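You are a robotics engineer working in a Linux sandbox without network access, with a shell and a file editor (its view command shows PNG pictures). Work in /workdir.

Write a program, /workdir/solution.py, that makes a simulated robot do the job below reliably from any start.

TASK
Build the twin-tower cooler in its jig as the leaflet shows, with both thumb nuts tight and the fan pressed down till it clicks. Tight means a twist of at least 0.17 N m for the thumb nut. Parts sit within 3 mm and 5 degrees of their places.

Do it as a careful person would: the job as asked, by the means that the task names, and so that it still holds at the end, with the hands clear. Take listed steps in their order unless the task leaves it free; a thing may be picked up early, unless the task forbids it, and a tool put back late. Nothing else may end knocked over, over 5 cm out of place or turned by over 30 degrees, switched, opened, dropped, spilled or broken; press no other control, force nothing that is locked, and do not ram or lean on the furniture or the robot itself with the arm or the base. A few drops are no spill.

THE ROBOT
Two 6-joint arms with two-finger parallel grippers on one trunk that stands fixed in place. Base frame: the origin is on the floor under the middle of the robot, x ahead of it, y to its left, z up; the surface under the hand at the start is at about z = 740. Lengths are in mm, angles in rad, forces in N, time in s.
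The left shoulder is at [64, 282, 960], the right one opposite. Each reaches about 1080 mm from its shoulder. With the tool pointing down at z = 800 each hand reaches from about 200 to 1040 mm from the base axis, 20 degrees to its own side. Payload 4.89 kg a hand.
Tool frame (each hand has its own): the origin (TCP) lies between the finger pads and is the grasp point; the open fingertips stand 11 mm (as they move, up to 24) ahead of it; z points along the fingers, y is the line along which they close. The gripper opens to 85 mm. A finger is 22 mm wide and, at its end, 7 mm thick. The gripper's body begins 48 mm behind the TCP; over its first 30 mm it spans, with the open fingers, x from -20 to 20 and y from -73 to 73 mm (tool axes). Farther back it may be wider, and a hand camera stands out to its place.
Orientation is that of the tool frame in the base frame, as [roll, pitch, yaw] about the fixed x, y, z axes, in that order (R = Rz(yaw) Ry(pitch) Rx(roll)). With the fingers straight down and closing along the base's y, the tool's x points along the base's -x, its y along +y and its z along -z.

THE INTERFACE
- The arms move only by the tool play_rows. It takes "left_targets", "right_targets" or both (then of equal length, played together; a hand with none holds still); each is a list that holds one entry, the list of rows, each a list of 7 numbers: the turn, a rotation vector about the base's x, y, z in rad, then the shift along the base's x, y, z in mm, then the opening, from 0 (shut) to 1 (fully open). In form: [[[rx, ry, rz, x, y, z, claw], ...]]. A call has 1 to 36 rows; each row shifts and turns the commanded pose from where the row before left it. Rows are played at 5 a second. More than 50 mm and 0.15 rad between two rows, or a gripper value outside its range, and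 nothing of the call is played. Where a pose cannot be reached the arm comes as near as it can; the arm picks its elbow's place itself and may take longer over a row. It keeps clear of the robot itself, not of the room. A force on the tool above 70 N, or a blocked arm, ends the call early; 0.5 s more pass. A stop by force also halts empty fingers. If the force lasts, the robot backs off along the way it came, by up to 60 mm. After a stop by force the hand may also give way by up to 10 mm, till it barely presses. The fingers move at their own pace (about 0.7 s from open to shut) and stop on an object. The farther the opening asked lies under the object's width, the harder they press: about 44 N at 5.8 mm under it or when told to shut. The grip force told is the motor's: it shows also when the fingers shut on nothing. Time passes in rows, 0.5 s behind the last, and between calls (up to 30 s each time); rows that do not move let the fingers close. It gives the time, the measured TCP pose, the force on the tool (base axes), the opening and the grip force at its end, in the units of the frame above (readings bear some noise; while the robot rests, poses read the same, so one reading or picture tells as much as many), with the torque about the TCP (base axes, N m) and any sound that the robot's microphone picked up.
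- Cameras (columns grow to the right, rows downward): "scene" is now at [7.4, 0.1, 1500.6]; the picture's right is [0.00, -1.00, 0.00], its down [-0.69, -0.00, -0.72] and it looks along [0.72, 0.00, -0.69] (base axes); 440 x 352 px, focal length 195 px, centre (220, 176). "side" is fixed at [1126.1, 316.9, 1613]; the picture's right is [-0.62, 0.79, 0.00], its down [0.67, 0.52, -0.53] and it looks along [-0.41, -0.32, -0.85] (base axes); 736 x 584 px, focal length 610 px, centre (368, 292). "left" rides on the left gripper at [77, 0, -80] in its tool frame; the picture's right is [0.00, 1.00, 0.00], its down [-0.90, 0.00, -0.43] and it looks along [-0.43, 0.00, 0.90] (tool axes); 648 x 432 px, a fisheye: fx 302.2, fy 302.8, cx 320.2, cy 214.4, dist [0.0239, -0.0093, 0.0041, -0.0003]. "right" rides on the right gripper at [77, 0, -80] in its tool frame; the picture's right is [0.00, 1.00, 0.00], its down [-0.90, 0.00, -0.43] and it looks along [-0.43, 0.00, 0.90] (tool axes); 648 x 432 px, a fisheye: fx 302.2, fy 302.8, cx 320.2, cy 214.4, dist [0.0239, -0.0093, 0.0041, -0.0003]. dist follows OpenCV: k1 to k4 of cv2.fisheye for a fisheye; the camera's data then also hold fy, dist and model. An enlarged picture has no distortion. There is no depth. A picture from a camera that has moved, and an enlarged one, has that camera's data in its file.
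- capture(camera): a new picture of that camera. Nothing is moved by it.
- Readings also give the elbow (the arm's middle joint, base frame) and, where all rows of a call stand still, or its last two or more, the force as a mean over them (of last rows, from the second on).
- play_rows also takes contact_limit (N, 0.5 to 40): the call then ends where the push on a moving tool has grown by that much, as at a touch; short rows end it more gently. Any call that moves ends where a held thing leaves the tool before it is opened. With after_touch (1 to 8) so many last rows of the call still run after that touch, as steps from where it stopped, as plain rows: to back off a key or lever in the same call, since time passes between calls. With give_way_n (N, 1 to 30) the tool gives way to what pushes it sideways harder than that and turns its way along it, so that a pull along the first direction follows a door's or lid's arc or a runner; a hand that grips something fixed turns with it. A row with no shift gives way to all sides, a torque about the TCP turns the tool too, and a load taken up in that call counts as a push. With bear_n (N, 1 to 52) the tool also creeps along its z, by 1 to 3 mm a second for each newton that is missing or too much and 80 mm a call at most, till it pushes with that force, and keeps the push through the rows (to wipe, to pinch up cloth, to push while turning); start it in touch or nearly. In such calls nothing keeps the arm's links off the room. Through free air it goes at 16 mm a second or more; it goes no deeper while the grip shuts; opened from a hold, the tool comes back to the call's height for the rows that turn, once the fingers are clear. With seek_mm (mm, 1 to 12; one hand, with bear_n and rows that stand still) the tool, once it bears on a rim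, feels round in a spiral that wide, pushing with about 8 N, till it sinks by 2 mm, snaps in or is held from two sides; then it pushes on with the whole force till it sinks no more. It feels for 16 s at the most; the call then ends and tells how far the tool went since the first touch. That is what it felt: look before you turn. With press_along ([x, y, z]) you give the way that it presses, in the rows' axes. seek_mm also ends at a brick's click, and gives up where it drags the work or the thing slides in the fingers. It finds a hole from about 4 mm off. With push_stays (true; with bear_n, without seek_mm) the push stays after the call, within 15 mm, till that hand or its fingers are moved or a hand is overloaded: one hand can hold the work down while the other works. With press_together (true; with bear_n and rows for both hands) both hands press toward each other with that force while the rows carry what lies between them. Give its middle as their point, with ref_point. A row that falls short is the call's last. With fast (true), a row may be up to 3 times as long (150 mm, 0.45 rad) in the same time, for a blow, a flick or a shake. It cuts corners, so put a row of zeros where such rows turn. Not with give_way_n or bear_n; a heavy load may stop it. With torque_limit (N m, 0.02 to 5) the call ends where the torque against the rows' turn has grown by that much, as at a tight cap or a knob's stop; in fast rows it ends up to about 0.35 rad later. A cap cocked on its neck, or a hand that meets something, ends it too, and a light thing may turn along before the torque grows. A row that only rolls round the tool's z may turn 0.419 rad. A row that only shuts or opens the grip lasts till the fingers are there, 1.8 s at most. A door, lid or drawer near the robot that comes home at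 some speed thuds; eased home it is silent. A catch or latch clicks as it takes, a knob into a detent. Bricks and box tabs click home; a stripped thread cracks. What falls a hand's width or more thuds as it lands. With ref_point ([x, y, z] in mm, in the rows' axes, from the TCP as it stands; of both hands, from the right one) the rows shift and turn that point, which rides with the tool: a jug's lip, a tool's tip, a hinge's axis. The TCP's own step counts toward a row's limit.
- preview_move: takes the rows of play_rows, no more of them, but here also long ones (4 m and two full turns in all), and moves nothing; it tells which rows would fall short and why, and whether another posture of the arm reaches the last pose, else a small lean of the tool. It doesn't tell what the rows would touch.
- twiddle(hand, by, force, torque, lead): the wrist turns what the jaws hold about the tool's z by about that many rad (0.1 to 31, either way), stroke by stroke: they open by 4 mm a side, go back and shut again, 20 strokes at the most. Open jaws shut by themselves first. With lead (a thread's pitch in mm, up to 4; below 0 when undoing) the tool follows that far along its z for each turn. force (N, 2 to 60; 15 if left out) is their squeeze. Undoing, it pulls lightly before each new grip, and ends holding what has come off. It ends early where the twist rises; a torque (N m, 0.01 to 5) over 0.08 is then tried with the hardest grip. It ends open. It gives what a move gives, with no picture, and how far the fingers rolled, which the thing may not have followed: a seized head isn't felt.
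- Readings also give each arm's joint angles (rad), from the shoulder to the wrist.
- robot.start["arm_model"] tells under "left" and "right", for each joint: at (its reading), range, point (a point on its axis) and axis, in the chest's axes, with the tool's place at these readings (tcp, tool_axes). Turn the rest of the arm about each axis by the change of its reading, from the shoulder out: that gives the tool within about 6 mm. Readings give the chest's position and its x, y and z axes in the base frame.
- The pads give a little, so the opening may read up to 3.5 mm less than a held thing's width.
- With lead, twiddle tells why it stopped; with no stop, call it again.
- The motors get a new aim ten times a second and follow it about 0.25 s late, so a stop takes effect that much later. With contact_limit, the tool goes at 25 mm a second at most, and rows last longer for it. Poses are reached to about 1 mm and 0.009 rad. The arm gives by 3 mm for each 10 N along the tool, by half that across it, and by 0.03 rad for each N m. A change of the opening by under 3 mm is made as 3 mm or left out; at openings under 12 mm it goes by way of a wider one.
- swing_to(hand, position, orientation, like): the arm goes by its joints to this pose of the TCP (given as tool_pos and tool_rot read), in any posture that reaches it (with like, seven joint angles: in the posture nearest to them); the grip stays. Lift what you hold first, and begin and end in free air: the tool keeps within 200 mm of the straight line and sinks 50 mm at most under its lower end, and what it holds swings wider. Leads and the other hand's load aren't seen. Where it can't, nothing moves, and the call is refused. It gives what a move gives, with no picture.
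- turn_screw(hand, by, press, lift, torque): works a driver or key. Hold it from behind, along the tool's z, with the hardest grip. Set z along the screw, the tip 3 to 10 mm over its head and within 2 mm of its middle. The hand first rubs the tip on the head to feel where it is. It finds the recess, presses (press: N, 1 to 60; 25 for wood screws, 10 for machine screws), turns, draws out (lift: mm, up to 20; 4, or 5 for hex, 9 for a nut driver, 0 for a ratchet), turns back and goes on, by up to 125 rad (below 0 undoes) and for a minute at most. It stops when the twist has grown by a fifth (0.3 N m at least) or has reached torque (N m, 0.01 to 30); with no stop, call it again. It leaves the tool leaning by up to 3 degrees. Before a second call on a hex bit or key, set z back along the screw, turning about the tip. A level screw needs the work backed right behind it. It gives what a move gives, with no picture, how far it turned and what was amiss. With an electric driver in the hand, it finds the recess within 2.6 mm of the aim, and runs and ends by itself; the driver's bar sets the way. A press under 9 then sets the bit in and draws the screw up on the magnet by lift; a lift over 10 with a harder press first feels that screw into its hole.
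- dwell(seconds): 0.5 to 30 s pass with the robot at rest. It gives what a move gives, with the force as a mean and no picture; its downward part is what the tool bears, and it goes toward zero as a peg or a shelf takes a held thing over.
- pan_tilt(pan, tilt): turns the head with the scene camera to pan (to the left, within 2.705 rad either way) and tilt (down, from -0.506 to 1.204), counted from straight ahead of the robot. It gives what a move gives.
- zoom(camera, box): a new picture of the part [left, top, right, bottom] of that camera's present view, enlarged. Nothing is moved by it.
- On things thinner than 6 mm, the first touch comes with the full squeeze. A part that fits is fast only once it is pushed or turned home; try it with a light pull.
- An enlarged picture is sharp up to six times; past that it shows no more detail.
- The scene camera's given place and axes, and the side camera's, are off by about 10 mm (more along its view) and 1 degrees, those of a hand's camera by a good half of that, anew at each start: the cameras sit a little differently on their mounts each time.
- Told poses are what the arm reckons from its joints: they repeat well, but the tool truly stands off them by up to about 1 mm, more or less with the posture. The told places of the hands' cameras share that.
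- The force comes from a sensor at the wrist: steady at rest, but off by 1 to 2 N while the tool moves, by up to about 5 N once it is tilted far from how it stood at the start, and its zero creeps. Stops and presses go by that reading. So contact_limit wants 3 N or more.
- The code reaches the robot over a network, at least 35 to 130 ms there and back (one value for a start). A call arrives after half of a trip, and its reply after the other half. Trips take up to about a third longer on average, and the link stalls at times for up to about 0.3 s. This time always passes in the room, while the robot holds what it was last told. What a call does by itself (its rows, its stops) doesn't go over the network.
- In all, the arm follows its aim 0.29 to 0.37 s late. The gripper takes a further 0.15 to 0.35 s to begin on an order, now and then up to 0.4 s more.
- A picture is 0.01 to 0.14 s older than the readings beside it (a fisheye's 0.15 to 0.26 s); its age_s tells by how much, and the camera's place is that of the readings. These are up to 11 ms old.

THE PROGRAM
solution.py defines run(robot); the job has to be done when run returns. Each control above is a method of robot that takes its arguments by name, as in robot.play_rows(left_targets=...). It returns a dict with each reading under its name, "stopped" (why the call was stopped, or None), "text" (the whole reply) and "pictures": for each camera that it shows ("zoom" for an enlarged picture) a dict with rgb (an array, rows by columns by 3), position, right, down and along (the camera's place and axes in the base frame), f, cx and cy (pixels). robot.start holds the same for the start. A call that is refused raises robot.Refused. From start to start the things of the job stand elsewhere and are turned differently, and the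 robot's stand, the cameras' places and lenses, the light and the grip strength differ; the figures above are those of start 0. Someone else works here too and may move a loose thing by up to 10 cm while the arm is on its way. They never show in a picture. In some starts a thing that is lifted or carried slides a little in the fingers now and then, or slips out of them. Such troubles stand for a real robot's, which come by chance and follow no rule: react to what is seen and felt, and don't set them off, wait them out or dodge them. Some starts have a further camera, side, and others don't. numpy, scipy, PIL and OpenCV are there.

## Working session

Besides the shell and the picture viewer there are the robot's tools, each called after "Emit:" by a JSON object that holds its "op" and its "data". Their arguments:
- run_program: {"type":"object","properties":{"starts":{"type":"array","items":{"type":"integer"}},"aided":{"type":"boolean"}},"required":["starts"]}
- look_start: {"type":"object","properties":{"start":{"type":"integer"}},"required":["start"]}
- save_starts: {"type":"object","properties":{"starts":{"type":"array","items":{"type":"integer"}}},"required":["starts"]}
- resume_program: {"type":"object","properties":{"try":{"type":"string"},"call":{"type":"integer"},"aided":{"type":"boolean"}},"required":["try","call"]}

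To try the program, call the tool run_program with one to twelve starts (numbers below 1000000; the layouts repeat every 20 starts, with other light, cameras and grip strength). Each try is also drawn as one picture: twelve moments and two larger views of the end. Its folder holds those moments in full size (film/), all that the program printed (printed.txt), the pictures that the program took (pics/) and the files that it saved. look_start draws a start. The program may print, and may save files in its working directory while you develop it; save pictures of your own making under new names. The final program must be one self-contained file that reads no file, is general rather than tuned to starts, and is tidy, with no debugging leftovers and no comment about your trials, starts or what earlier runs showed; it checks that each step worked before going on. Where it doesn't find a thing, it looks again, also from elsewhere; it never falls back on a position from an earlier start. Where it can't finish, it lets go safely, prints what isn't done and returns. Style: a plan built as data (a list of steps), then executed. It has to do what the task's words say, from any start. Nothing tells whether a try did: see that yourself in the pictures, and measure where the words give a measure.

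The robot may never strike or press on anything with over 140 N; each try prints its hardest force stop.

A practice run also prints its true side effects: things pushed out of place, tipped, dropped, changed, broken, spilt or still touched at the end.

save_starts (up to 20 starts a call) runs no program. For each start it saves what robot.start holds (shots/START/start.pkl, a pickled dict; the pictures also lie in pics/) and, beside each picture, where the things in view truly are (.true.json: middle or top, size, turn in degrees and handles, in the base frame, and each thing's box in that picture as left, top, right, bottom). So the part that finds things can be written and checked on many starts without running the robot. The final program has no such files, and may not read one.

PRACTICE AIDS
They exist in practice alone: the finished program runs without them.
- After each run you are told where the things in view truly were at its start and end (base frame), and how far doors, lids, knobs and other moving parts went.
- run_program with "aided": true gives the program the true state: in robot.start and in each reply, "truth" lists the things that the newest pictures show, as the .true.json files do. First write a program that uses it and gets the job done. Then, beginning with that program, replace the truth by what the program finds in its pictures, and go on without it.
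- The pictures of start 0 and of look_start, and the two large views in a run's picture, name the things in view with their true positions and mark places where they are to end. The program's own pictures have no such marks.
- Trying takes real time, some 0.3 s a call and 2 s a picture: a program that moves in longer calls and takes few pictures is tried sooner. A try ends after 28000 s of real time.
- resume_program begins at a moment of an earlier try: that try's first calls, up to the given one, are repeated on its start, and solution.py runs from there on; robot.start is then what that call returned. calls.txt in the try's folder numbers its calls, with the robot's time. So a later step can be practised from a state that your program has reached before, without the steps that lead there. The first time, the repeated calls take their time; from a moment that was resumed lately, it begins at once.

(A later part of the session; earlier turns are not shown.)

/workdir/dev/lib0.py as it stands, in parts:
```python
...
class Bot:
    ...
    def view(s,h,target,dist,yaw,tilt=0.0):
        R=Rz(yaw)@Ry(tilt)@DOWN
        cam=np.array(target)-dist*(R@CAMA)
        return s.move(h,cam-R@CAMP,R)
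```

```bash
cd /workdir && mkdir -p src && cat > src/a_geom.py <<'EOF'
import itertools

import cv2
import numpy as np
from scipy.ndimage import maximum_filter
from scipy.spatial import ConvexHull
from scipy.spatial.transform import Rotation

# ---------------------------------------------------------------- poses (4 x 4, mm and rad)

TABLE = 740.0
HANDS = ('left', 'right')


def frame(pos=(0, 0, 0), rot=None):
    T = np.eye(4)
    T[:3, 3] = pos
    if rot is not None:
        T[:3, :3] = rot
    return T


def shift(x=0.0, y=0.0, z=0.0):
    return frame((x, y, z))


def turn(x=0.0, y=0.0, z=0.0):
    """The turn by a rotation vector."""
    return frame(rot=Rotation.from_rotvec([x, y, z]).as_matrix())


def inv(T):
    return frame(-T[:3, :3].T @ T[:3, 3], T[:3, :3].T)


def apply(T, points):
    return np.asarray(points, float) @ T[:3, :3].T + T[:3, 3]


def turn_between(A, B):
    """Rotation vector, in base axes, that takes the orientation of A to that of B."""
    return Rotation.from_matrix(B[:3, :3] @ A[:3, :3].T).as_rotvec()


def angle_between(A, B):
    return np.linalg.norm(turn_between(A, B))


def distance(A, B):
    return np.linalg.norm(A[:3, 3] - B[:3, 3])


def heading(T):
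    return np.arctan2(T[1, 0], T[0, 0])


def unit(v):
    return v / np.maximum(np.linalg.norm(v, axis=-1, keepdims=True), 1e-9)


def wrap(angle):
    return (angle + np.pi) % (2 * np.pi) - np.pi


DOWN = turn(y=np.pi)


# ---------------------------------------------------------------- shapes made of convex solids

class Solid:
    """Convex hull of points, as bounding planes and edges."""

    def __init__(self, points, colour=None):
        self.points, self.colour = np.array(points, float), colour
        hull = ConvexHull(self.points)
        self.planes = np.unique(hull.equations.round(5), axis=0)
        self.middle = self.points.mean(0)
        self.radius = np.linalg.norm(self.points - self.middle, axis=1).max()
        self.edges = []
        for i, corners in enumerate(hull.simplices):
            for k, j in enumerate(hull.neighbors[i]):
                n1, n2 = hull.equations[i, :3], hull.equations[j, :3]
                if i < j and n1 @ n2 < 0.9999:
                    self.edges.append((*self.points[np.delete(corners, k)], n1, n2))

    def depth(self, points):
        """How far points lie outside; below zero inside."""
        return (points @ self.planes[:, :3].T + self.planes[:, 3]).max(-1)

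    def entry(self, starts, rays, grow):
        """Share of each ray after which it enters the solid; infinite where it misses."""
        room = grow - starts @ self.planes[:, :3].T - self.planes[:, 3]
        rate = rays @ self.planes[:, :3].T
        t = room / np.where(np.abs(rate) < 1e-9, 1e-9, rate)
        enter = np.where(rate <= -1e-9, t, 0).max(1).clip(0)
        leave = np.where(rate > -1e-9, t, 1).min(1).clip(None, 1)
        return np.where(enter < leave, enter, np.inf)


def corners(x, y, z):
    return list(itertools.product(*(np.atleast_1d(v) for v in (x, y, z))))


def box(x, y, z, colour=None):
    return Solid(corners(x, y, z), colour)


def circle(middle, radius, axis=(0, 0, 1), sides=20):
    axis = unit(np.array(axis, float))
    u = unit(np.cross(axis, (0, 1, 0) if abs(axis[1]) < 0.9 else (1, 0, 0)))
    a = np.arange(sides)[:, None] * 2 * np.pi / sides
    return np.array(middle) + 1.006 * radius * (np.cos(a) * u + np.sin(a) * np.cross(axis, u))


def rod(x, y, profile, colour=None, sides=20):
    """Upright turned solid; the profile lists (height, radius)."""
    return Solid(np.vstack([circle((x, y, z), r, sides=sides) for z, r in profile]), colour)


def ring(middle, radius, normal=(0, 0, 1)):
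    """A circle drawn on a face, such as a hole's rim."""
    points = circle(middle, radius, normal, 20 if radius < 10 else 48)
    return [line(a, b, normal) for a, b in zip(points, np.roll(points, 1, 0))]


def line(a, b, normal=(0, 0, 1)):
    return tuple(np.array(v, float) for v in (a, b, normal, normal))


def mirrored(solids, x=True, y=True):
    signs = corners([1, -1] if x else 1, [1, -1] if y else 1, 1)
    return [Solid(s.points * sign, s.colour) for s in solids for sign in signs]


class Shape:
    """A thing's solids, with sample points along those of its edges that can show in a picture."""

    def __init__(self, solids, marks=(), spacing=2.5):
        self.solids = solids
        self.points = np.vstack([s.points for s in solids])
        self.middle = (self.points.min(0) + self.points.max(0)) / 2
        self.radius = np.linalg.norm(self.points - self.middle, axis=1).max()
        rows = []
        for a, b, n1, n2 in [e for s in solids for e in s.edges] + list(marks):
            length = np.linalg.norm(b - a)
            count = int(np.ceil(length / spacing))
            crease = n1 @ n2 < 0.85 or n1 @ n2 > 0.9999
            rows += [[*(a + (b - a) * (k + 0.5) / count), *unit(b - a), *n1, *n2, crease, length / count / spacing]
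                     for k in range(count)]
        rows = np.array(rows)
        at, n1, n2 = rows[:, 0:3], rows[:, 6:9], rows[:, 9:12]
        dot = (n1 * n2).sum(1, keepdims=True)
        past1, past2 = unit(n2 - dot * n1), unit(n1 - dot * n2)
        flush1 = self.inside(at + 0.3 * past1 - 0.05 * n1) & ~self.inside(at + 0.3 * past1 + 0.05 * n1)
        flush2 = self.inside(at + 0.3 * past2 - 0.05 * n2) & ~self.inside(at + 0.3 * past2 + 0.05 * n2)
        seam = (flush1 | flush2) & (dot[:, 0] < 0.9999)
        rows = rows[~seam]
        self.at, self.along, self.n1, self.n2 = np.split(rows[:, :12], 4, axis=1)
        self.crease, self.weight = rows[:, 12] > 0, rows[:, 13]

    def depth(self, points):
        return np.min([s.depth(points) for s in self.solids], axis=0)

    def inside(self, points):
        return self.depth(points) < 0

    def entries(self, starts, rays, grow=0.0):
        """For each solid and ray, the share of the ray after which it enters."""
        out = np.full((len(self.solids), len(starts)), np.inf)
        for i, solid in enumerate(self.solids):
            near = np.linalg.norm(np.cross(solid.middle - starts, unit(rays)), axis=1) < solid.radius + 2 * abs(grow)
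            if near.any():
                out[i, near] = solid.entry(starts[near], rays[near], grow)
        return out

    def hides(self, points, eye, grow):
        return np.isfinite(self.entries(points, eye - points, grow)).any(0)


EOF
cat > src/c_vision.py <<'EOF'
# ---------------------------------------------------------------- pictures and edge fitting

class View:
    """A picture with its camera. `told` is the camera's pose as given, `mount` the correction found for it."""

    def __init__(self, picture, mount, blockers=()):
        self.picture, self.mount, self.blockers = picture, mount, list(blockers)
        axes = np.column_stack([picture[k] for k in ('right', 'down', 'along')])
        self.told = frame(picture['position'], Rotation.from_matrix(axes).as_matrix())
        rgb = cv2.GaussianBlur(np.asarray(picture['rgb'], np.float32), (0, 0), 0.7)
        self.rgb = rgb
        r, g, b = np.moveaxis(np.log(rgb + 25), 2, 0)
        self.features = np.dstack([(r + 2 * g + b) / 4, 1.2 * (r - g), 0.8 * (b - g)])
        self.size = np.array(rgb.shape[1::-1])

    @property
    def pose(self):
        return self.told @ self.mount

    def project(self, points):
        p = self.picture
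        q = apply(inv(self.pose), points)
        xy = q[..., :2] / np.maximum(q[..., 2:], 1e-3)
        if p.get('model') == 'fisheye':
            r = np.maximum(np.linalg.norm(xy, axis=-1, keepdims=True), 1e-9)
            a = np.arctan(r)
            xy = xy / r * a * np.polyval([*np.array(p['dist'])[::-1], 1], a * a)
        return xy * [p['f'], p.get('fy', p['f'])] + [p['cx'] - 0.5, p['cy'] - 0.5]

    def contains(self, uv, margin=3):
        return ((uv > margin) & (uv < self.size - 1 - margin)).all(-1)

    def clear(self, points, others=()):
        """Which points lie in the picture with nothing known in front of them."""
        ok = self.contains(self.project(points))
        for shape, T in [*self.blockers, *others]:
            back = inv(T)
            ok[ok] = ~shape.hides(apply(back, points[ok]), apply(back, self.pose[:3, 3]), 0.8)
        return ok


def sample(image, uv):
    uv = uv.astype(np.float32)
    return cv2.remap(image, uv[..., 0], uv[..., 1], cv2.INTER_LINEAR, borderMode=cv2.BORDER_REPLICATE)


class Edges:
    """The edges of a posed shape that one view should show, and the steps in the picture across each."""

    def __init__(self, shape, T, view, reach, others=()):
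        eye = apply(inv(T), view.pose[:3, 3])
        sight = unit(eye - shape.at)
        front1, front2 = (shape.n1 * sight).sum(1) > 0, (shape.n2 * sight).sum(1) > 0
        shown = np.where(shape.crease, front1 | front2, front1 ^ front2)
        shown[shown] = ~shape.hides(shape.at[shown], eye, -0.12)
        shown[shown] = apply(T, shape.at[shown])[:, 2] > TABLE - 3
        self.whole = shape.weight[shown].sum()
        shown[shown] = view.clear(apply(T, shape.at[shown]), others)
        self.view, self.index = view, np.flatnonzero(shown)
        self.local = shape.at[shown]
        if not len(self.local):
            return
        points = apply(T, self.local)
        self.uv = view.project(points)
        rate = np.stack([(view.project(points + 0.1 * e) - self.uv) / 0.1 for e in np.eye(3)], -1)
        along = np.einsum('nij,nj->ni', rate, shape.along[shown] @ T[:3, :3].T)
        self.across = unit(along[:, ::-1] * [1, -1])
        self.slope = np.einsum('ni,nij->nj', self.across, rate)
        self.scale = np.median(np.linalg.norm(self.slope, axis=1))
        self.weight = shape.weight[shown] * np.minimum(1, 1.3 * np.linalg.norm(along, axis=1) / self.scale)
        self.span = int(np.ceil(reach * self.scale)) + 3
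        offsets = np.arange(-self.span - 1, self.span + 2)
        grid = self.uv[:, None] + offsets[None, :, None] * self.across[:, None]
        stride = np.clip(0.5 * self.scale, 0.8, 1.5)
        profile = np.mean([sample(view.features, grid + k * stride * unit(along)[:, None]) for k in (-2, -1, 0, 1, 2)], 0)
        self.steps = np.linalg.norm(profile[:, 2:] - profile[:, :-2], axis=2)
        low, mid, high = self.steps[:, :-2], self.steps[:, 1:-1], self.steps[:, 2:]
        place = offsets[2:-2] + 0.5 * (low - high) / np.minimum(low - 2 * mid + high, -1e-6)
        strength = np.where((mid > low) & (mid >= high), mid ** 2 / (mid ** 2 + 0.1 ** 2), 0)
        best = np.argsort(-strength, 1)[:, :6]
        self.places = np.take_along_axis(place, best, 1)
        self.strengths = np.take_along_axis(strength, best, 1)

    def match(self, T, blur):
        """Miss (px) of each edge point from the steps near it, and how much that is to be trusted."""
        moved = ((self.view.project(apply(T, self.local)) - self.uv) * self.across).sum(1)
        misses = self.places - moved[:, None]
        sigma = np.hypot(blur * self.scale, 0.7)
        likely = self.strengths * np.exp(-0.5 * (misses / sigma) ** 2)
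        total = likely.sum(1) + 1e-9
        return (likely * misses).sum(1) / total, total / (total + 0.15)

    def jacobian(self, T, pivot):
        points = apply(T, self.local)
        return np.hstack([self.slope, np.cross(points - pivot, self.slope)])


def nudged(T, step, pivot):
    return shift(*(pivot + step[:3])) @ turn(*step[3:]) @ shift(*-pivot) @ T


def fit(shape, T, views, free, reach=3.0, others=(), mount_free=None):
    """Pose at which the shape's edges best meet the pictures, with the share of them that is borne out.

    The columns of `free` are the motions allowed (shift and turn in base axes), each as large as it is
    unsure. With `mount_free` the camera's correction, which the views share, is found along with it.
    """
    free = np.diag(free) if np.ndim(free) == 1 else free
    mount_free = np.zeros(6) if mount_free is None else np.asarray(mount_free)
    n = free.shape[1]
    gone = np.zeros(n + 6)
    sets = []
    for blur in (reach / 2, reach / 4, min(reach / 8, 0.3)):
        sets = [e for e in (Edges(shape, T, v, max(2.5 * blur, 1.0), others) for v in views) if len(e.local)]
        for sharpness in (1, 1, 0.8, 0.8, 0.6, 0.6):
            pivot = apply(T, shape.middle)
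            lhs, rhs = np.eye(n + 6), -gone
            for e in sets:
                miss, trust = e.match(T, blur * sharpness)
                camera = e.view.pose
                by_camera = -e.jacobian(T, camera[:3, 3]) @ np.kron(np.eye(2), camera[:3, :3])
                J = np.hstack([e.jacobian(T, pivot) @ free, by_camera * mount_free])
                w = trust * e.weight / 4
                lhs, rhs = lhs + (J.T * w) @ J, rhs + (J.T * w) @ miss
            step = np.linalg.solve(lhs, rhs)
            gone += step
            T = nudged(T, free @ step[:n], pivot)
            if mount_free.any():
                change = step[n:] * mount_free
                views[0].mount[:] = views[0].mount @ shift(*change[:3]) @ turn(*change[3:])
    seen = sum(e.weight.sum() for e in sets)
    if seen < 0.15 * sum(e.whole for e in sets) + 3:
        return T, 0.0
    return T, sum((e.match(T, 0.2)[1] * e.weight).sum() for e in sets) / seen


EOF
cat > src/b_models.py <<'EOF'
# ---------------------------------------------------------------- the things; origin under their middle

def slotted_post(y0, foot, top, colour):
    """Back wall and three teeth that guide the legs of two pipes."""
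    solids = [Solid(corners((51.6, 60), (y0 - 23, y0 + 23), (foot, top - 4)) + corners((54, 60), (y0 - 23, y0 + 23), top), colour)]
    for low, high in ((-23, -15.6), (-6.4, 6.4), (15.6, 23)):
        narrow = (y0 + (low if low == -23 else low + 1.8), y0 + (high if high == 23 else high - 1.8))
        solids.append(Solid(corners((39, 51.6), (y0 + low, y0 + high), (foot, top - 4)) + corners((39, 51.6), narrow, top), colour))
    return mirrored(solids, y=False)


JIG = Shape([box((-78, 78), (-60, 60), (0, 10), 'red'), *slotted_post(0, 10, 50, 'red'),
             *mirrored([Solid(corners((18.6, 26), (30, 42), (10, 12)) + corners((21, 26), (30, 42), 16), 'red')]),
             *mirrored([Solid(corners((-14, 14), (44.6, 52), (10, 12)) + corners((-14, 14), (47, 52), 16), 'red')], x=False),
             *mirrored([box((74, 97), (-9.5, 9.5), (0, 15), 'grey')], y=False)])
EOF
cat > dev/meas.py <<'EOF'
import pickle, sys
src=''.join(open(f'/workdir/src/{n}.py').read() for n in ('a_geom','b_models','c_vision'))
exec(src)
np.set_printoptions(precision=2,suppress=True,linewidth=170)
def overlay(shape,T,view,others=(),im=None,k=1):
    if im is None: im=cv2.resize(np.ascontiguousarray(view.picture['rgb']),None,fx=k,fy=k,interpolation=cv2.INTER_CUBIC)
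    e=Edges(shape,T,view,1,others)
    if len(e.local):
        m,t=e.match(T,0.2)
        for (u,v),tt in zip(e.uv,t):
            cv2.circle(im,(int(((u+.5)*k-.5)*16),int(((v+.5)*k-.5)*16)),16,(0,255,255) if tt>0.5 else (255,0,255),-1,cv2.LINE_AA,4)
    return im
def save(ims,cols=3,name='m.png',w=None):
    if w: ims=[cv2.resize(i,(w,int(w*i.shape[0]/i.shape[1])),interpolation=cv2.INTER_AREA) for i in ims]
    h=max(i.shape[0] for i in ims); ww=max(i.shape[1] for i in ims)
    W=np.zeros((h*((len(ims)+cols-1)//cols),ww*min(cols,len(ims)),3),'u1')
    for k,i in enumerate(ims): W[k//cols*h:k//cols*h+i.shape[0],k%cols*ww:k%cols*ww+i.shape[1]]=i
    cv2.imwrite('/workdir/'+name,W[:,:,::-1])
def tri(views,uvs,T=np.eye(4)):
    A=np.zeros((3,3));b=np.zeros(3)
    for v,(u,w) in zip(views,uvs):
        p=v.picture; d=unit(v.pose[:3,:3]@np.array([(u-p['cx']+.5)/p['f'],(w-p['cy']+.5)/p['f'],1])); M=np.eye(3)-np.outer(d,d); A+=M;b+=M@v.pose[:3,3]
    return apply(inv(T),np.linalg.solve(A,b))
def edge_scan(shape_edges,T,views,shape,reach=3.0):
    """for straight edges (a,b): best 2D offset across, by summed step strength over the views"""
    for a,b in shape_edges:
        a=np.array(a,float);b=np.array(b,float); t=unit(b-a)
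        ax=[i for i in range(3) if abs(t[i])<0.5]
        g=np.arange(-reach,reach+.01,0.1); U,W=np.meshgrid(g,g)
        off=np.zeros(U.shape+(3,)); off[...,ax[0]]=U; off[...,ax[1]]=W
        tot=np.zeros(U.shape); nv=0
        for v in views:
            pts=a+(b-a)*np.linspace(.15,.85,12)[:,None]
            eye=apply(inv(T),v.pose[:3,3])
            ok=~shape.hides(pts,eye,-0.5)&v.contains(v.project(apply(T,pts)),10)
            if ok.sum()<5: continue
            nv+=1
            uv=v.project(apply(T,pts[ok][:,None,None]+off[None]))
            n=unit(np.diff(v.project(apply(T,[a,b])),axis=0)[0][::-1]*[1,-1])
            d=np.mean([sample(v.features,x+n*.8)-sample(v.features,x-n*.8) for x in uv],0)
            s=np.linalg.norm(d,axis=-1); tot+=np.sqrt(s)
        i=np.unravel_index(tot.argmax(),tot.shape)
        print('edge',a,b,'->','xyz'[ax[0]],round(a[ax[0]]+U[i],1),'xyz'[ax[1]],round(a[ax[1]]+W[i],1),'views',nv,'score',round(tot.max()/max(nv,1),2))
G=pickle.load(open('/workdir/runs/006_start19/geo.pkl','rb'))
mount={'left':np.eye(4),'right':np.eye(4)}
def views(tag): return [View(v['pic'],mount[v['hand']]) for v in G['views'] if v['tag']==tag]
EOF
cat > dev/m1.py <<'EOF'
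exec(open('/workdir/dev/meas.py').read())
import time
V=views('jig')
T=shift(677,153,740)@turn(z=-np.pi/2)
t=time.time()
for r in (10,6,3):
    T,q=fit(JIG,T,V,[20,20,5,.003,.003,.1],reach=r,mount_free=[5,5,5,.01,.01,.01]); print(T[:3,3],np.degrees(heading(T)),q,mount['left'][:3,3],Rotation.from_matrix(mount['left'][:3,:3]).as_rotvec()*1000,time.time()-t)
save([overlay(JIG,T,v) for v in V[:6]])
pickle.dump((T,mount),open('dev/cal.pkl','wb'))
EOF
python3 dev/m1.py
```

```text
[678.55 150.44 738.06] -90.07518200136211 0.5475992532980009 [-0.19 -6.88  4.19] [-17.14  -8.57   6.21] 0.33176183700561523
[678.5  150.41 738.05] -90.15305142429331 0.5463625488939362 [-0.12 -6.79  4.21] [-16.73  -8.84   7.52] 0.5604615211486816
[678.42 150.45 738.05] -90.20976786063402 0.5487628092636457 [-0.08 -6.5   4.4 ] [-15.69  -8.93   8.07] 0.7630572319030762
```

View /workdir/m.png

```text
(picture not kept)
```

```bash
cd /workdir && cat >> dev/meas.py <<'EOF'
def score(shape,T,V,blur=0.15):
    s=0;n=0
    for v in V:
        e=Edges(shape,T,v,1.5)
        if len(e.local):
            sig=np.hypot(blur*e.scale,0.6)
            s+=((e.strengths*np.exp(-.5*(e.places/sig)**2)).max(1)*e.weight).sum(); n+=e.weight.sum()
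    return s-0.35*n
def tune(build,par,T,V,free,mf=None,rounds=3,fixed=(),steps=(1.0,0.4,0.15)):
    for r in range(rounds):
        st=steps[min(r,len(steps)-1)]
        T,q=fit(build(**par),T,V,free,reach=3,mount_free=mf)
        for k in par:
            if k in fixed: continue
            c=par[k]; vals=c+st*np.arange(-3,4); sc=[]
            for x in vals:
                try: sc.append(score(build(**{**par,k:x}),T,V,st/2))
                except Exception: sc.append(-1e9)
            par[k]=round(float(vals[np.argmax(np.array(sc)-1e-3*np.abs(vals-c))]),2)
        print(r,round(q,3),T[:3,3],round(np.degrees(heading(T)),2),par,flush=True)
    return par,T
EOF
cat > dev/m1.py <<'EOF'
exec(open('/workdir/dev/meas.py').read())
V=views('jig')
def post(y0,foot,top,bi,bo,bt,ti,w,s0,s1,ch,cw):
    so=[Solid(corners((bi,bo),(y0-w,y0+w),(foot,top-ch))+corners((bt,bo),(y0-w,y0+w),top))]
    for lo,hi in ((-w,-s1),(-s0,s0),(s1,w)):
        nar=(y0+(lo if lo==-w else lo+cw),y0+(hi if hi==w else hi-cw))
        so.append(Solid(corners((ti,bi),(y0+lo,y0+hi),(foot,top-ch))+corners((ti,bi),nar,top)))
    return mirrored(so,y=False)
def build(px,py,pz,top,bi,bo,bt,ti,w,s0,s1,ch,cw,ax,ao,at,ay0,ay1,wz,wc,ey,eo,et,ex,c0,c1,cy,cz):
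    return Shape([box((-px,px),(-py,py),(0,pz)),*post(0,pz,top,bi,bo,bt,ti,w,s0,s1,ch,cw),
      *mirrored([Solid(corners((ax,ao),(ay0,ay1),(pz,wz-wc))+corners((at,ao),(ay0,ay1),wz))]),
      *mirrored([Solid(corners((-ex,ex),(ey,eo),(pz,wz-wc))+corners((-ex,ex),(et,eo),wz))],x=False),
      *mirrored([box((c0,c1),(-cy,cy),(0,cz))],y=False)])
par=dict(top=54,px=78,py=60,pz=10,bi=51.6,bo=60,bt=54,ti=39,w=23,s0=6.4,s1=15.6,ch=4,cw=1.8,ax=18.6,ao=26,at=21,ay0=30,ay1=42,wz=17,wc=4,ey=44.6,eo=52,et=47,ex=14,c0=74,c1=97,cy=9.5,cz=15)
T,m=pickle.load(open('dev/cal.pkl','rb')); mount['left'][:]=m['left']
par,T=tune(build,par,T,V,[20,20,5,.003,.003,.1],[5,5,5,.01,.01,.01],rounds=5,steps=(.7,.5,.3,.15,.1))
print(mount['left'][:3,3],Rotation.from_matrix(mount['left'][:3,:3]).as_rotvec()*1000)
save([overlay(build(**par),T,v) for v in (V[3],V[5],V[1])])
pickle.dump((T,mount),open('dev/cal.pkl','wb'))
EOF
time python3 dev/m1.py
```

```text
0 0.526 [678.49 150.37 738.33] -90.17 {'top': 51.9, 'px': 78.7, 'py': 60.7, 'pz': 10.0, 'bi': 50.2, 'bo': 58.6, 'bt': 52.6, 'ti': 38.3, 'w': 23.0, 's0': 6.4, 's1': 15.6, 'ch': 1.9, 'cw': 1.8, 'ax': 18.6, 'ao': 26.0, 'at': 20.3, 'ay0': 29.3, 'ay1': 41.3, 'wz': 15.6, 'wc': 2.6, 'ey': 43.9, 'eo': 51.3, 'et': 46.3, 'ex': 14.0, 'c0': 75.4, 'c1': 98.4, 'cy': 9.5, 'cz': 13.6}
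1 0.718 [678.32 150.47 739.12] -90.1 {'top': 52.4, 'px': 78.7, 'py': 60.7, 'pz': 10.0, 'bi': 50.2, 'bo': 58.6, 'bt': 52.6, 'ti': 38.3, 'w': 22.5, 's0': 6.4, 's1': 15.1, 'ch': 3.4, 'cw': 1.8, 'ax': 18.1, 'ao': 25.5, 'at': 20.8, 'ay0': 29.8, 'ay1': 41.3, 'wz': 15.1, 'wc': 2.6, 'ey': 43.9, 'eo': 51.3, 'et': 46.3, 'ex': 14.0, 'c0': 75.4, 'c1': 98.4, 'cy': 9.5, 'cz': 13.6}
2 0.745 [678.31 150.5  739.2 ] -90.09 {'top': 52.7, 'px': 78.4, 'py': 61.0, 'pz': 9.7, 'bi': 50.2, 'bo': 58.3, 'bt': 52.3, 'ti': 38.6, 'w': 22.8, 's0': 6.7, 's1': 15.1, 'ch': 3.1, 'cw': 1.8, 'ax': 18.1, 'ao': 25.8, 'at': 20.8, 'ay0': 29.8, 'ay1': 41.6, 'wz': 15.1, 'wc': 2.9, 'ey': 43.9, 'eo': 51.3, 'et': 46.3, 'ex': 14.0, 'c0': 75.1, 'c1': 98.4, 'cy': 9.5, 'cz': 13.6}
3 0.767 [678.36 150.52 739.34] -89.95 {'top': 52.7, 'px': 78.55, 'py': 61.0, 'pz': 9.4, 'bi': 50.05, 'bo': 58.3, 'bt': 52.3, 'ti': 38.6, 'w': 22.65, 's0': 6.55, 's1': 15.25, 'ch': 2.95, 'cw': 1.8, 'ax': 18.25, 'ao': 25.65, 'at': 20.65, 'ay0': 29.65, 'ay1': 41.45, 'wz': 15.25, 'wc': 2.9, 'ey': 44.05, 'eo': 51.45, 'et': 46.3, 'ex': 13.85, 'c0': 75.25, 'c1': 98.4, 'cy': 9.65, 'cz': 13.15}
4 0.777 [678.35 150.52 739.5 ] -89.96 {'top': 52.7, 'px': 78.55, 'py': 61.0, 'pz': 9.3, 'bi': 50.05, 'bo': 58.3, 'bt': 52.3, 'ti': 38.5, 'w': 22.75, 's0': 6.55, 's1': 15.15, 'ch': 2.95, 'cw': 1.8, 'ax': 18.25, 'ao': 25.65, 'at': 20.65, 'ay0': 29.65, 'ay1': 41.45, 'wz': 15.15, 'wc': 3.0, 'ey': 44.05, 'eo': 51.45, 'et': 46.3, 'ex': 13.85, 'c0': 75.25, 'c1': 98.5, 'cy': 9.65, 'cz': 13.05}
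[-0.88 -3.5   2.68] [-7.16 -5.69  4.84]
real	1m39.486s
user	1m38.636s
sys	0m0.326s
```

View /workdir/m.png

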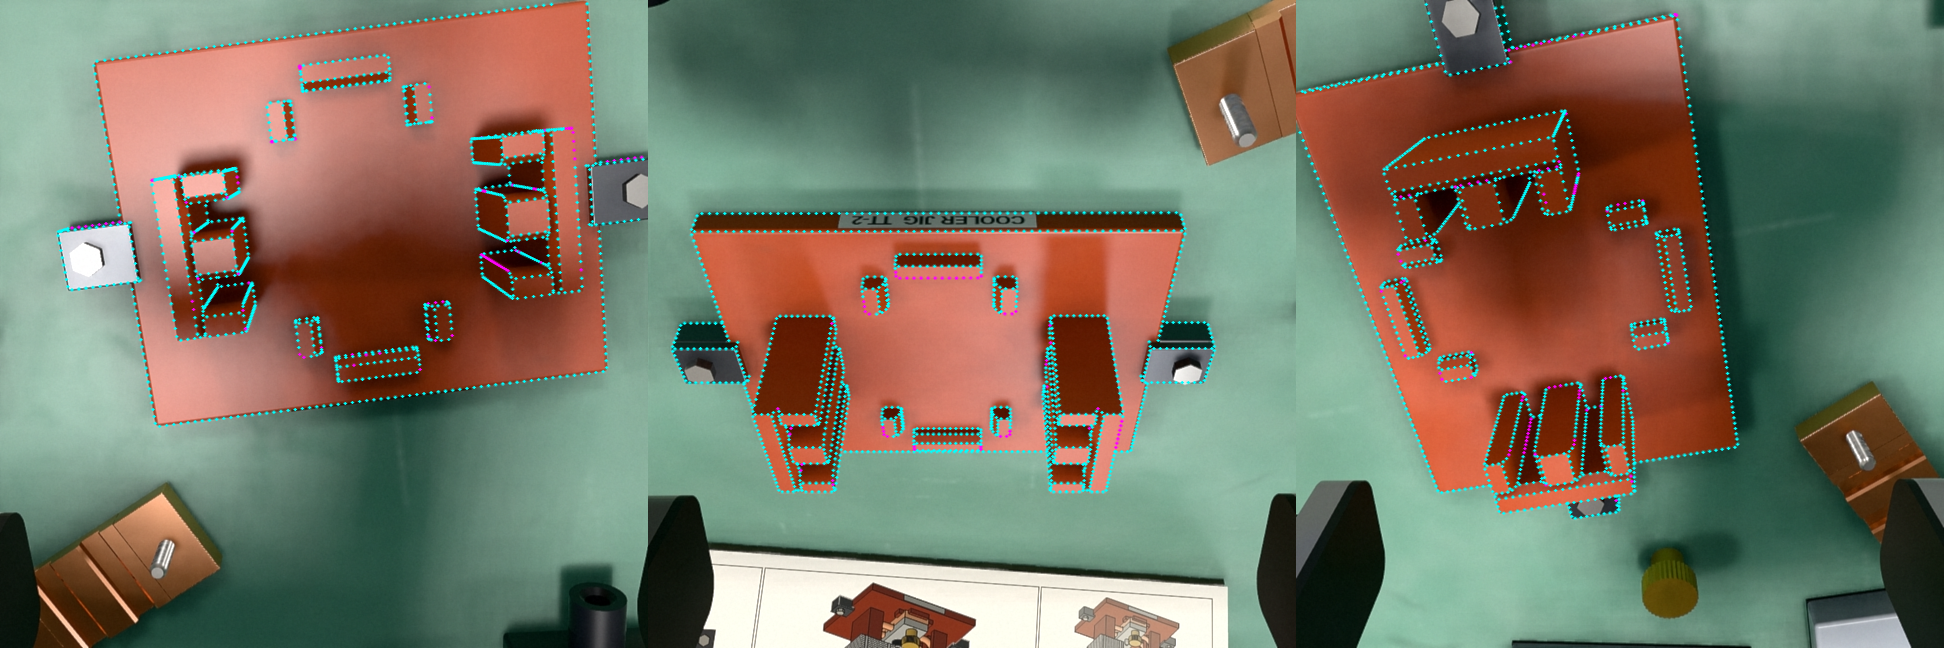

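```bash
cd /workdir && cat > dev/m2.py <<'EOF'
src1=open('/workdir/dev/m1.py').read().split("par=dict")[0]; exec(src1)
par={'top': 52.7, 'px': 78.55, 'py': 61.0, 'pz': 9.3, 'bi': 50.05, 'bo': 58.3, 'bt': 52.3, 'ti': 38.5, 'w': 22.75, 's0': 6.55, 's1': 15.15, 'ch': 2.95, 'cw': 1.8, 'ax': 18.25, 'ao': 25.65, 'at': 20.65, 'ay0': 29.65, 'ay1': 41.45, 'wz': 15.15, 'wc': 3.0, 'ey': 44.05, 'eo': 51.45, 'et': 46.3, 'ex': 13.85, 'c0': 75.25, 'c1': 98.5, 'cy': 9.65, 'cz': 13.05}
for s in (1,1.008,1.014,1.02,1.03):
    T,m=pickle.load(open('dev/cal.pkl','rb')); mount['left'][:]=m['left']
    S=build(**{k:v*s for k,v in par.items()})
    for r in (4,2,2): T,q=fit(S,T,V,[20,20,5,.003,.003,.1],reach=r,mount_free=[5,5,5,.01,.01,.01])
    out=[]
    for tag,sh,c,y in (('fan rest',Shape([box((-36,36),(-36,36),(1,16))]),(560,365),-90),('clamp block',Shape([box((-18,18),(-44,44),(0,10))]),(473,210),163),('grooved base',Shape([box((-18,18),(-44,44),(0,10))]),(558,263),27)):
        T2,q2=fit(sh,shift(*c,740)@turn(z=np.radians(y)),views(tag),[5,5,5,0,0,.1],reach=4); out+=[T2[:3,3]-[*c,740],round(q2,2)]
    print(s,round(q,4),round(score(S,T,V)),T[:3,3],mount['left'][:3,3],Rotation.from_matrix(mount['left'][:3,:3]).as_rotvec()*1000,*out)
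    if s==1.014: keep=(T.copy(),{k:v.copy() for k,v in mount.items()})
T=keep[0]; mount['left'][:]=keep[1]['left']
par={k:round(v*1.014,1) for k,v in par.items()}
par,T=tune(build,par,T,V,[20,20,5,.003,.003,.1],[5,5,5,.01,.01,.01],rounds=2,steps=(.15,.1))
pickle.dump((T,mount),open('dev/cal2.pkl','wb'))
EOF
time python3 dev/m2.py
```

```text
1 0.7791 1805 [678.36 150.52 739.6 ] [-0.9  -3.4   2.65] [-6.83 -5.58  4.81] [-0.7  -0.2  -2.36] 0.48 [-0.81  1.53 -0.74] 0.61 [-1.42  0.37 -0.98] 0.56
1.008 0.7821 1912 [678.55 150.35 739.41] [-0.62 -3.38  0.61] [-6.66 -6.68  7.07] [-1.13  0.02 -2.22] 0.65 [-1.12  1.01 -0.84] 0.7 [-1.31 -0.13 -0.79] 0.69
1.014 0.7818 1966 [678.71 150.24 739.29] [-0.48 -3.4  -0.95] [-6.67 -7.22  8.1 ] [-1.36 -0.06 -2.17] 0.76 [-1.23  0.89 -0.75] 0.8 [-1.31 -0.17 -0.84] 0.77
1.02 0.7818 1988 [678.87 150.14 739.16] [-0.37 -3.41 -2.51] [-6.66 -7.64  8.94] [-1.35 -0.1  -2.23] 0.77 [-1.28  0.84 -0.75] 0.81 [-1.39 -0.06 -0.88] 0.78
1.03 0.7796 1954 [679.15 149.96 738.96] [-0.19 -3.44 -5.14] [-6.66 -8.31 10.11] [-1.52 -0.24 -1.22] 0.66 [-1.53  0.36 -0.69] 0.66 [-1.32 -0.31 -1.06] 0.63
0 0.78 [678.7  150.24 739.31] -90.16 {'top': 53.4, 'px': 79.75, 'py': 61.9, 'pz': 9.25, 'bi': 50.65, 'bo': 59.1, 'bt': 53.0, 'ti': 39.0, 'w': 23.1, 's0': 6.6, 's1': 15.4, 'ch': 3.0, 'cw': 1.8, 'ax': 18.5, 'ao': 26.0, 'at': 20.9, 'ay0': 30.1, 'ay1': 42.0, 'wz': 15.4, 'wc': 3.15, 'ey': 44.7, 'eo': 52.2, 'et': 46.9, 'ex': 14.0, 'c0': 76.45, 'c1': 99.9, 'cy': 9.8, 'cz': 13.05}
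1 0.783 [678.71 150.24 739.42] -90.17 {'top': 53.4, 'px': 79.75, 'py': 61.9, 'pz': 9.25, 'bi': 50.75, 'bo': 59.1, 'bt': 53.0, 'ti': 39.1, 'w': 23.0, 's0': 6.6, 's1': 15.4, 'ch': 3.0, 'cw': 1.8, 'ax': 18.6, 'ao': 26.1, 'at': 20.9, 'ay0': 30.1, 'ay1': 42.0, 'wz': 15.4, 'wc': 3.25, 'ey': 44.6, 'eo': 52.1, 'et': 46.9, 'ex': 14.0, 'c0': 76.45, 'c1': 100.0, 'cy': 9.8, 'cz': 12.95}
real	0m44.758s
user	0m44.431s
sys	0m0.336s
```

```bash
cd /workdir && cat > dev/m3.py <<'EOF'
exec(open('/workdir/dev/meas.py').read())
T,m=pickle.load(open('dev/cal2.pkl','rb')); mount['left'][:]=m['left']
F=[5,5,1,0,0,.1]; ims=[]
def go(tag,build,par,c,y,show,pre=np.eye(4),mf=None,free=F,fixed=(),steps=(.6,.3,.1)):
    V=views(tag); print(tag)
    T=shift(c[0]-1.3,c[1],739.3)@turn(z=np.radians(y))@pre
    T,q=fit(build(**par),T,V,free,reach=8,mount_free=mf)
    par,T=tune(build,par,T,V,free,mf,fixed=fixed,steps=steps,rounds=len(steps))
    ims.extend(overlay(build(**par),T,V[i]) for i in show)
def base(hx,hy,h,g0,g1,gd,gc,sy,sr,sh):
    return Shape([box((-hx,hx),(-hy,hy),(0,gd)),Solid(corners((-hx,hx),(-g0,g0),gd)+corners((-hx,hx),(-g0+gc,g0-gc),h)),
       *mirrored([Solid(corners((-hx,hx),(g1,hy),gd)+corners((-hx,hx),(g1+gc,hy),h)),rod(0,sy,[(h,sr),(sh-.8,sr),(sh,sr-.8)])],x=False)])
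def clamp(hx,hy,h,sy,hr,pr,ph,pt,pc):
    return Shape([box((-hx,hx),(-hy,hy),(0,h)),rod(0,0,[(h,pr),(pc,pr),(ph,pt)])],ring((0,sy,h),hr)+ring((0,-sy,h),hr))
def nut(r,z0,z1,r0):
    return Shape([rod(0,0,[(0,r0),(z0,r0)]),rod(0,0,[(z0,r),(z1,r)],sides=32)])
def fan(hx,hy,z0,z1,sr,tx,ty,tz,rr,zb):
    return Shape([box((-hx,hx),(-hy,hy),(z0,z1)),rod(0,0,[(zb,sr),(z0,sr)]),box((-tx,tx),(-ty,ty),(z1,tz))],[e for s in (1,-1) for e in ring((s*hx,0,(z0+z1)/2),rr,(s,0,0))])
go('grooved base',base,dict(hx=18,hy=44,h=10,g0=6.6,g1=15.4,gd=6,gc=0.2,sy=33,sr=3,sh=29),(558,263),27,[1,0])
go('clamp block',clamp,dict(hx=18,hy=44,h=10,sy=33,hr=3.6,pr=4,ph=20,pt=2.2,pc=17),(473,210),163,[1])
go('thumb nut',nut,dict(r=11.7,z0=11,z1=22,r0=7.5),(526,-55),0,[1],free=[5,5,1,0,0,0])
go('tower fan',fan,dict(hx=19,hy=30,z0=24,z1=84,sr=9,tx=7,ty=13,tz=106,rr=27.5,zb=0),(485,86),175,[0,2],pre=shift(z=19)@turn(y=np.pi/2)@shift(z=-53))
save(ims)
EOF
time python3 dev/m3.py
```

```text
grooved base
0 0.757 [556.69 262.85 739.21] 26.53 {'hx': 18.0, 'hy': 44.0, 'h': 10.0, 'g0': 6.0, 'g1': 16.0, 'gd': 5.4, 'gc': 0.2, 'sy': 33.0, 'sr': 3.0, 'sh': 29.0}
1 0.788 [556.67 262.91 739.29] 26.53 {'hx': 18.0, 'hy': 43.7, 'h': 10.3, 'g0': 6.0, 'g1': 16.0, 'gd': 5.4, 'gc': 0.2, 'sy': 33.0, 'sr': 3.0, 'sh': 28.7}
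2 0.792 [556.64 262.96 739.19] 26.52 {'hx': 18.0, 'hy': 43.6, 'h': 10.4, 'g0': 6.0, 'g1': 16.0, 'gd': 5.5, 'gc': 0.2, 'sy': 33.1, 'sr': 2.9, 'sh': 29.0}
clamp block
0 0.799 [471.76 210.88 739.32] 163.14 {'hx': 18.0, 'hy': 44.0, 'h': 10.0, 'sy': 33.0, 'hr': 3.6, 'pr': 4.0, 'ph': 20.0, 'pt': 2.2, 'pc': 17.0}
1 0.799 [471.76 210.88 739.32] 163.14 {'hx': 18.0, 'hy': 43.7, 'h': 10.0, 'sy': 33.0, 'hr': 3.3, 'pr': 4.0, 'ph': 20.3, 'pt': 2.2, 'pc': 16.7}
2 0.806 [471.75 210.83 739.31] 163.14 {'hx': 17.9, 'hy': 43.8, 'h': 10.0, 'sy': 32.9, 'hr': 3.4, 'pr': 3.9, 'ph': 20.3, 'pt': 2.1, 'pc': 17.0}
thumb nut
0 0.74 [524.78 -54.35 739.  ] 0.0 {'r': 11.7, 'z0': 12.2, 'z1': 22.0, 'r0': 7.5}
1 0.781 [524.79 -54.36 738.9 ] 0.0 {'r': 11.7, 'z0': 11.9, 'z1': 22.0, 'r0': 7.5}
2 0.785 [524.8  -54.35 738.94] 0.0 {'r': 11.8, 'z0': 11.9, 'z1': 22.0, 'r0': 7.6}
tower fan
0 0.557 [536.59  81.74 757.24] 174.8 {'hx': 19.0, 'hy': 29.4, 'z0': 24.6, 'z1': 84.0, 'sr': 10.2, 'tx': 7.0, 'ty': 13.0, 'tz': 106.0, 'rr': 28.1, 'zb': 0.0}
1 0.655 [536.71  81.63 757.59] 174.7 {'hx': 19.0, 'hy': 29.4, 'z0': 24.6, 'z1': 83.7, 'sr': 9.9, 'tx': 6.7, 'ty': 13.0, 'tz': 106.0, 'rr': 27.8, 'zb': 0.0}
2 0.7 [536.63  81.61 758.  ] 174.72 {'hx': 19.2, 'hy': 29.3, 'z0': 24.6, 'z1': 83.8, 'sr': 9.8, 'tx': 6.4, 'ty': 12.9, 'tz': 106.0, 'rr': 27.7, 'zb': 0.1}
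real	0m18.262s
user	0m18.195s
sys	0m0.173s
```

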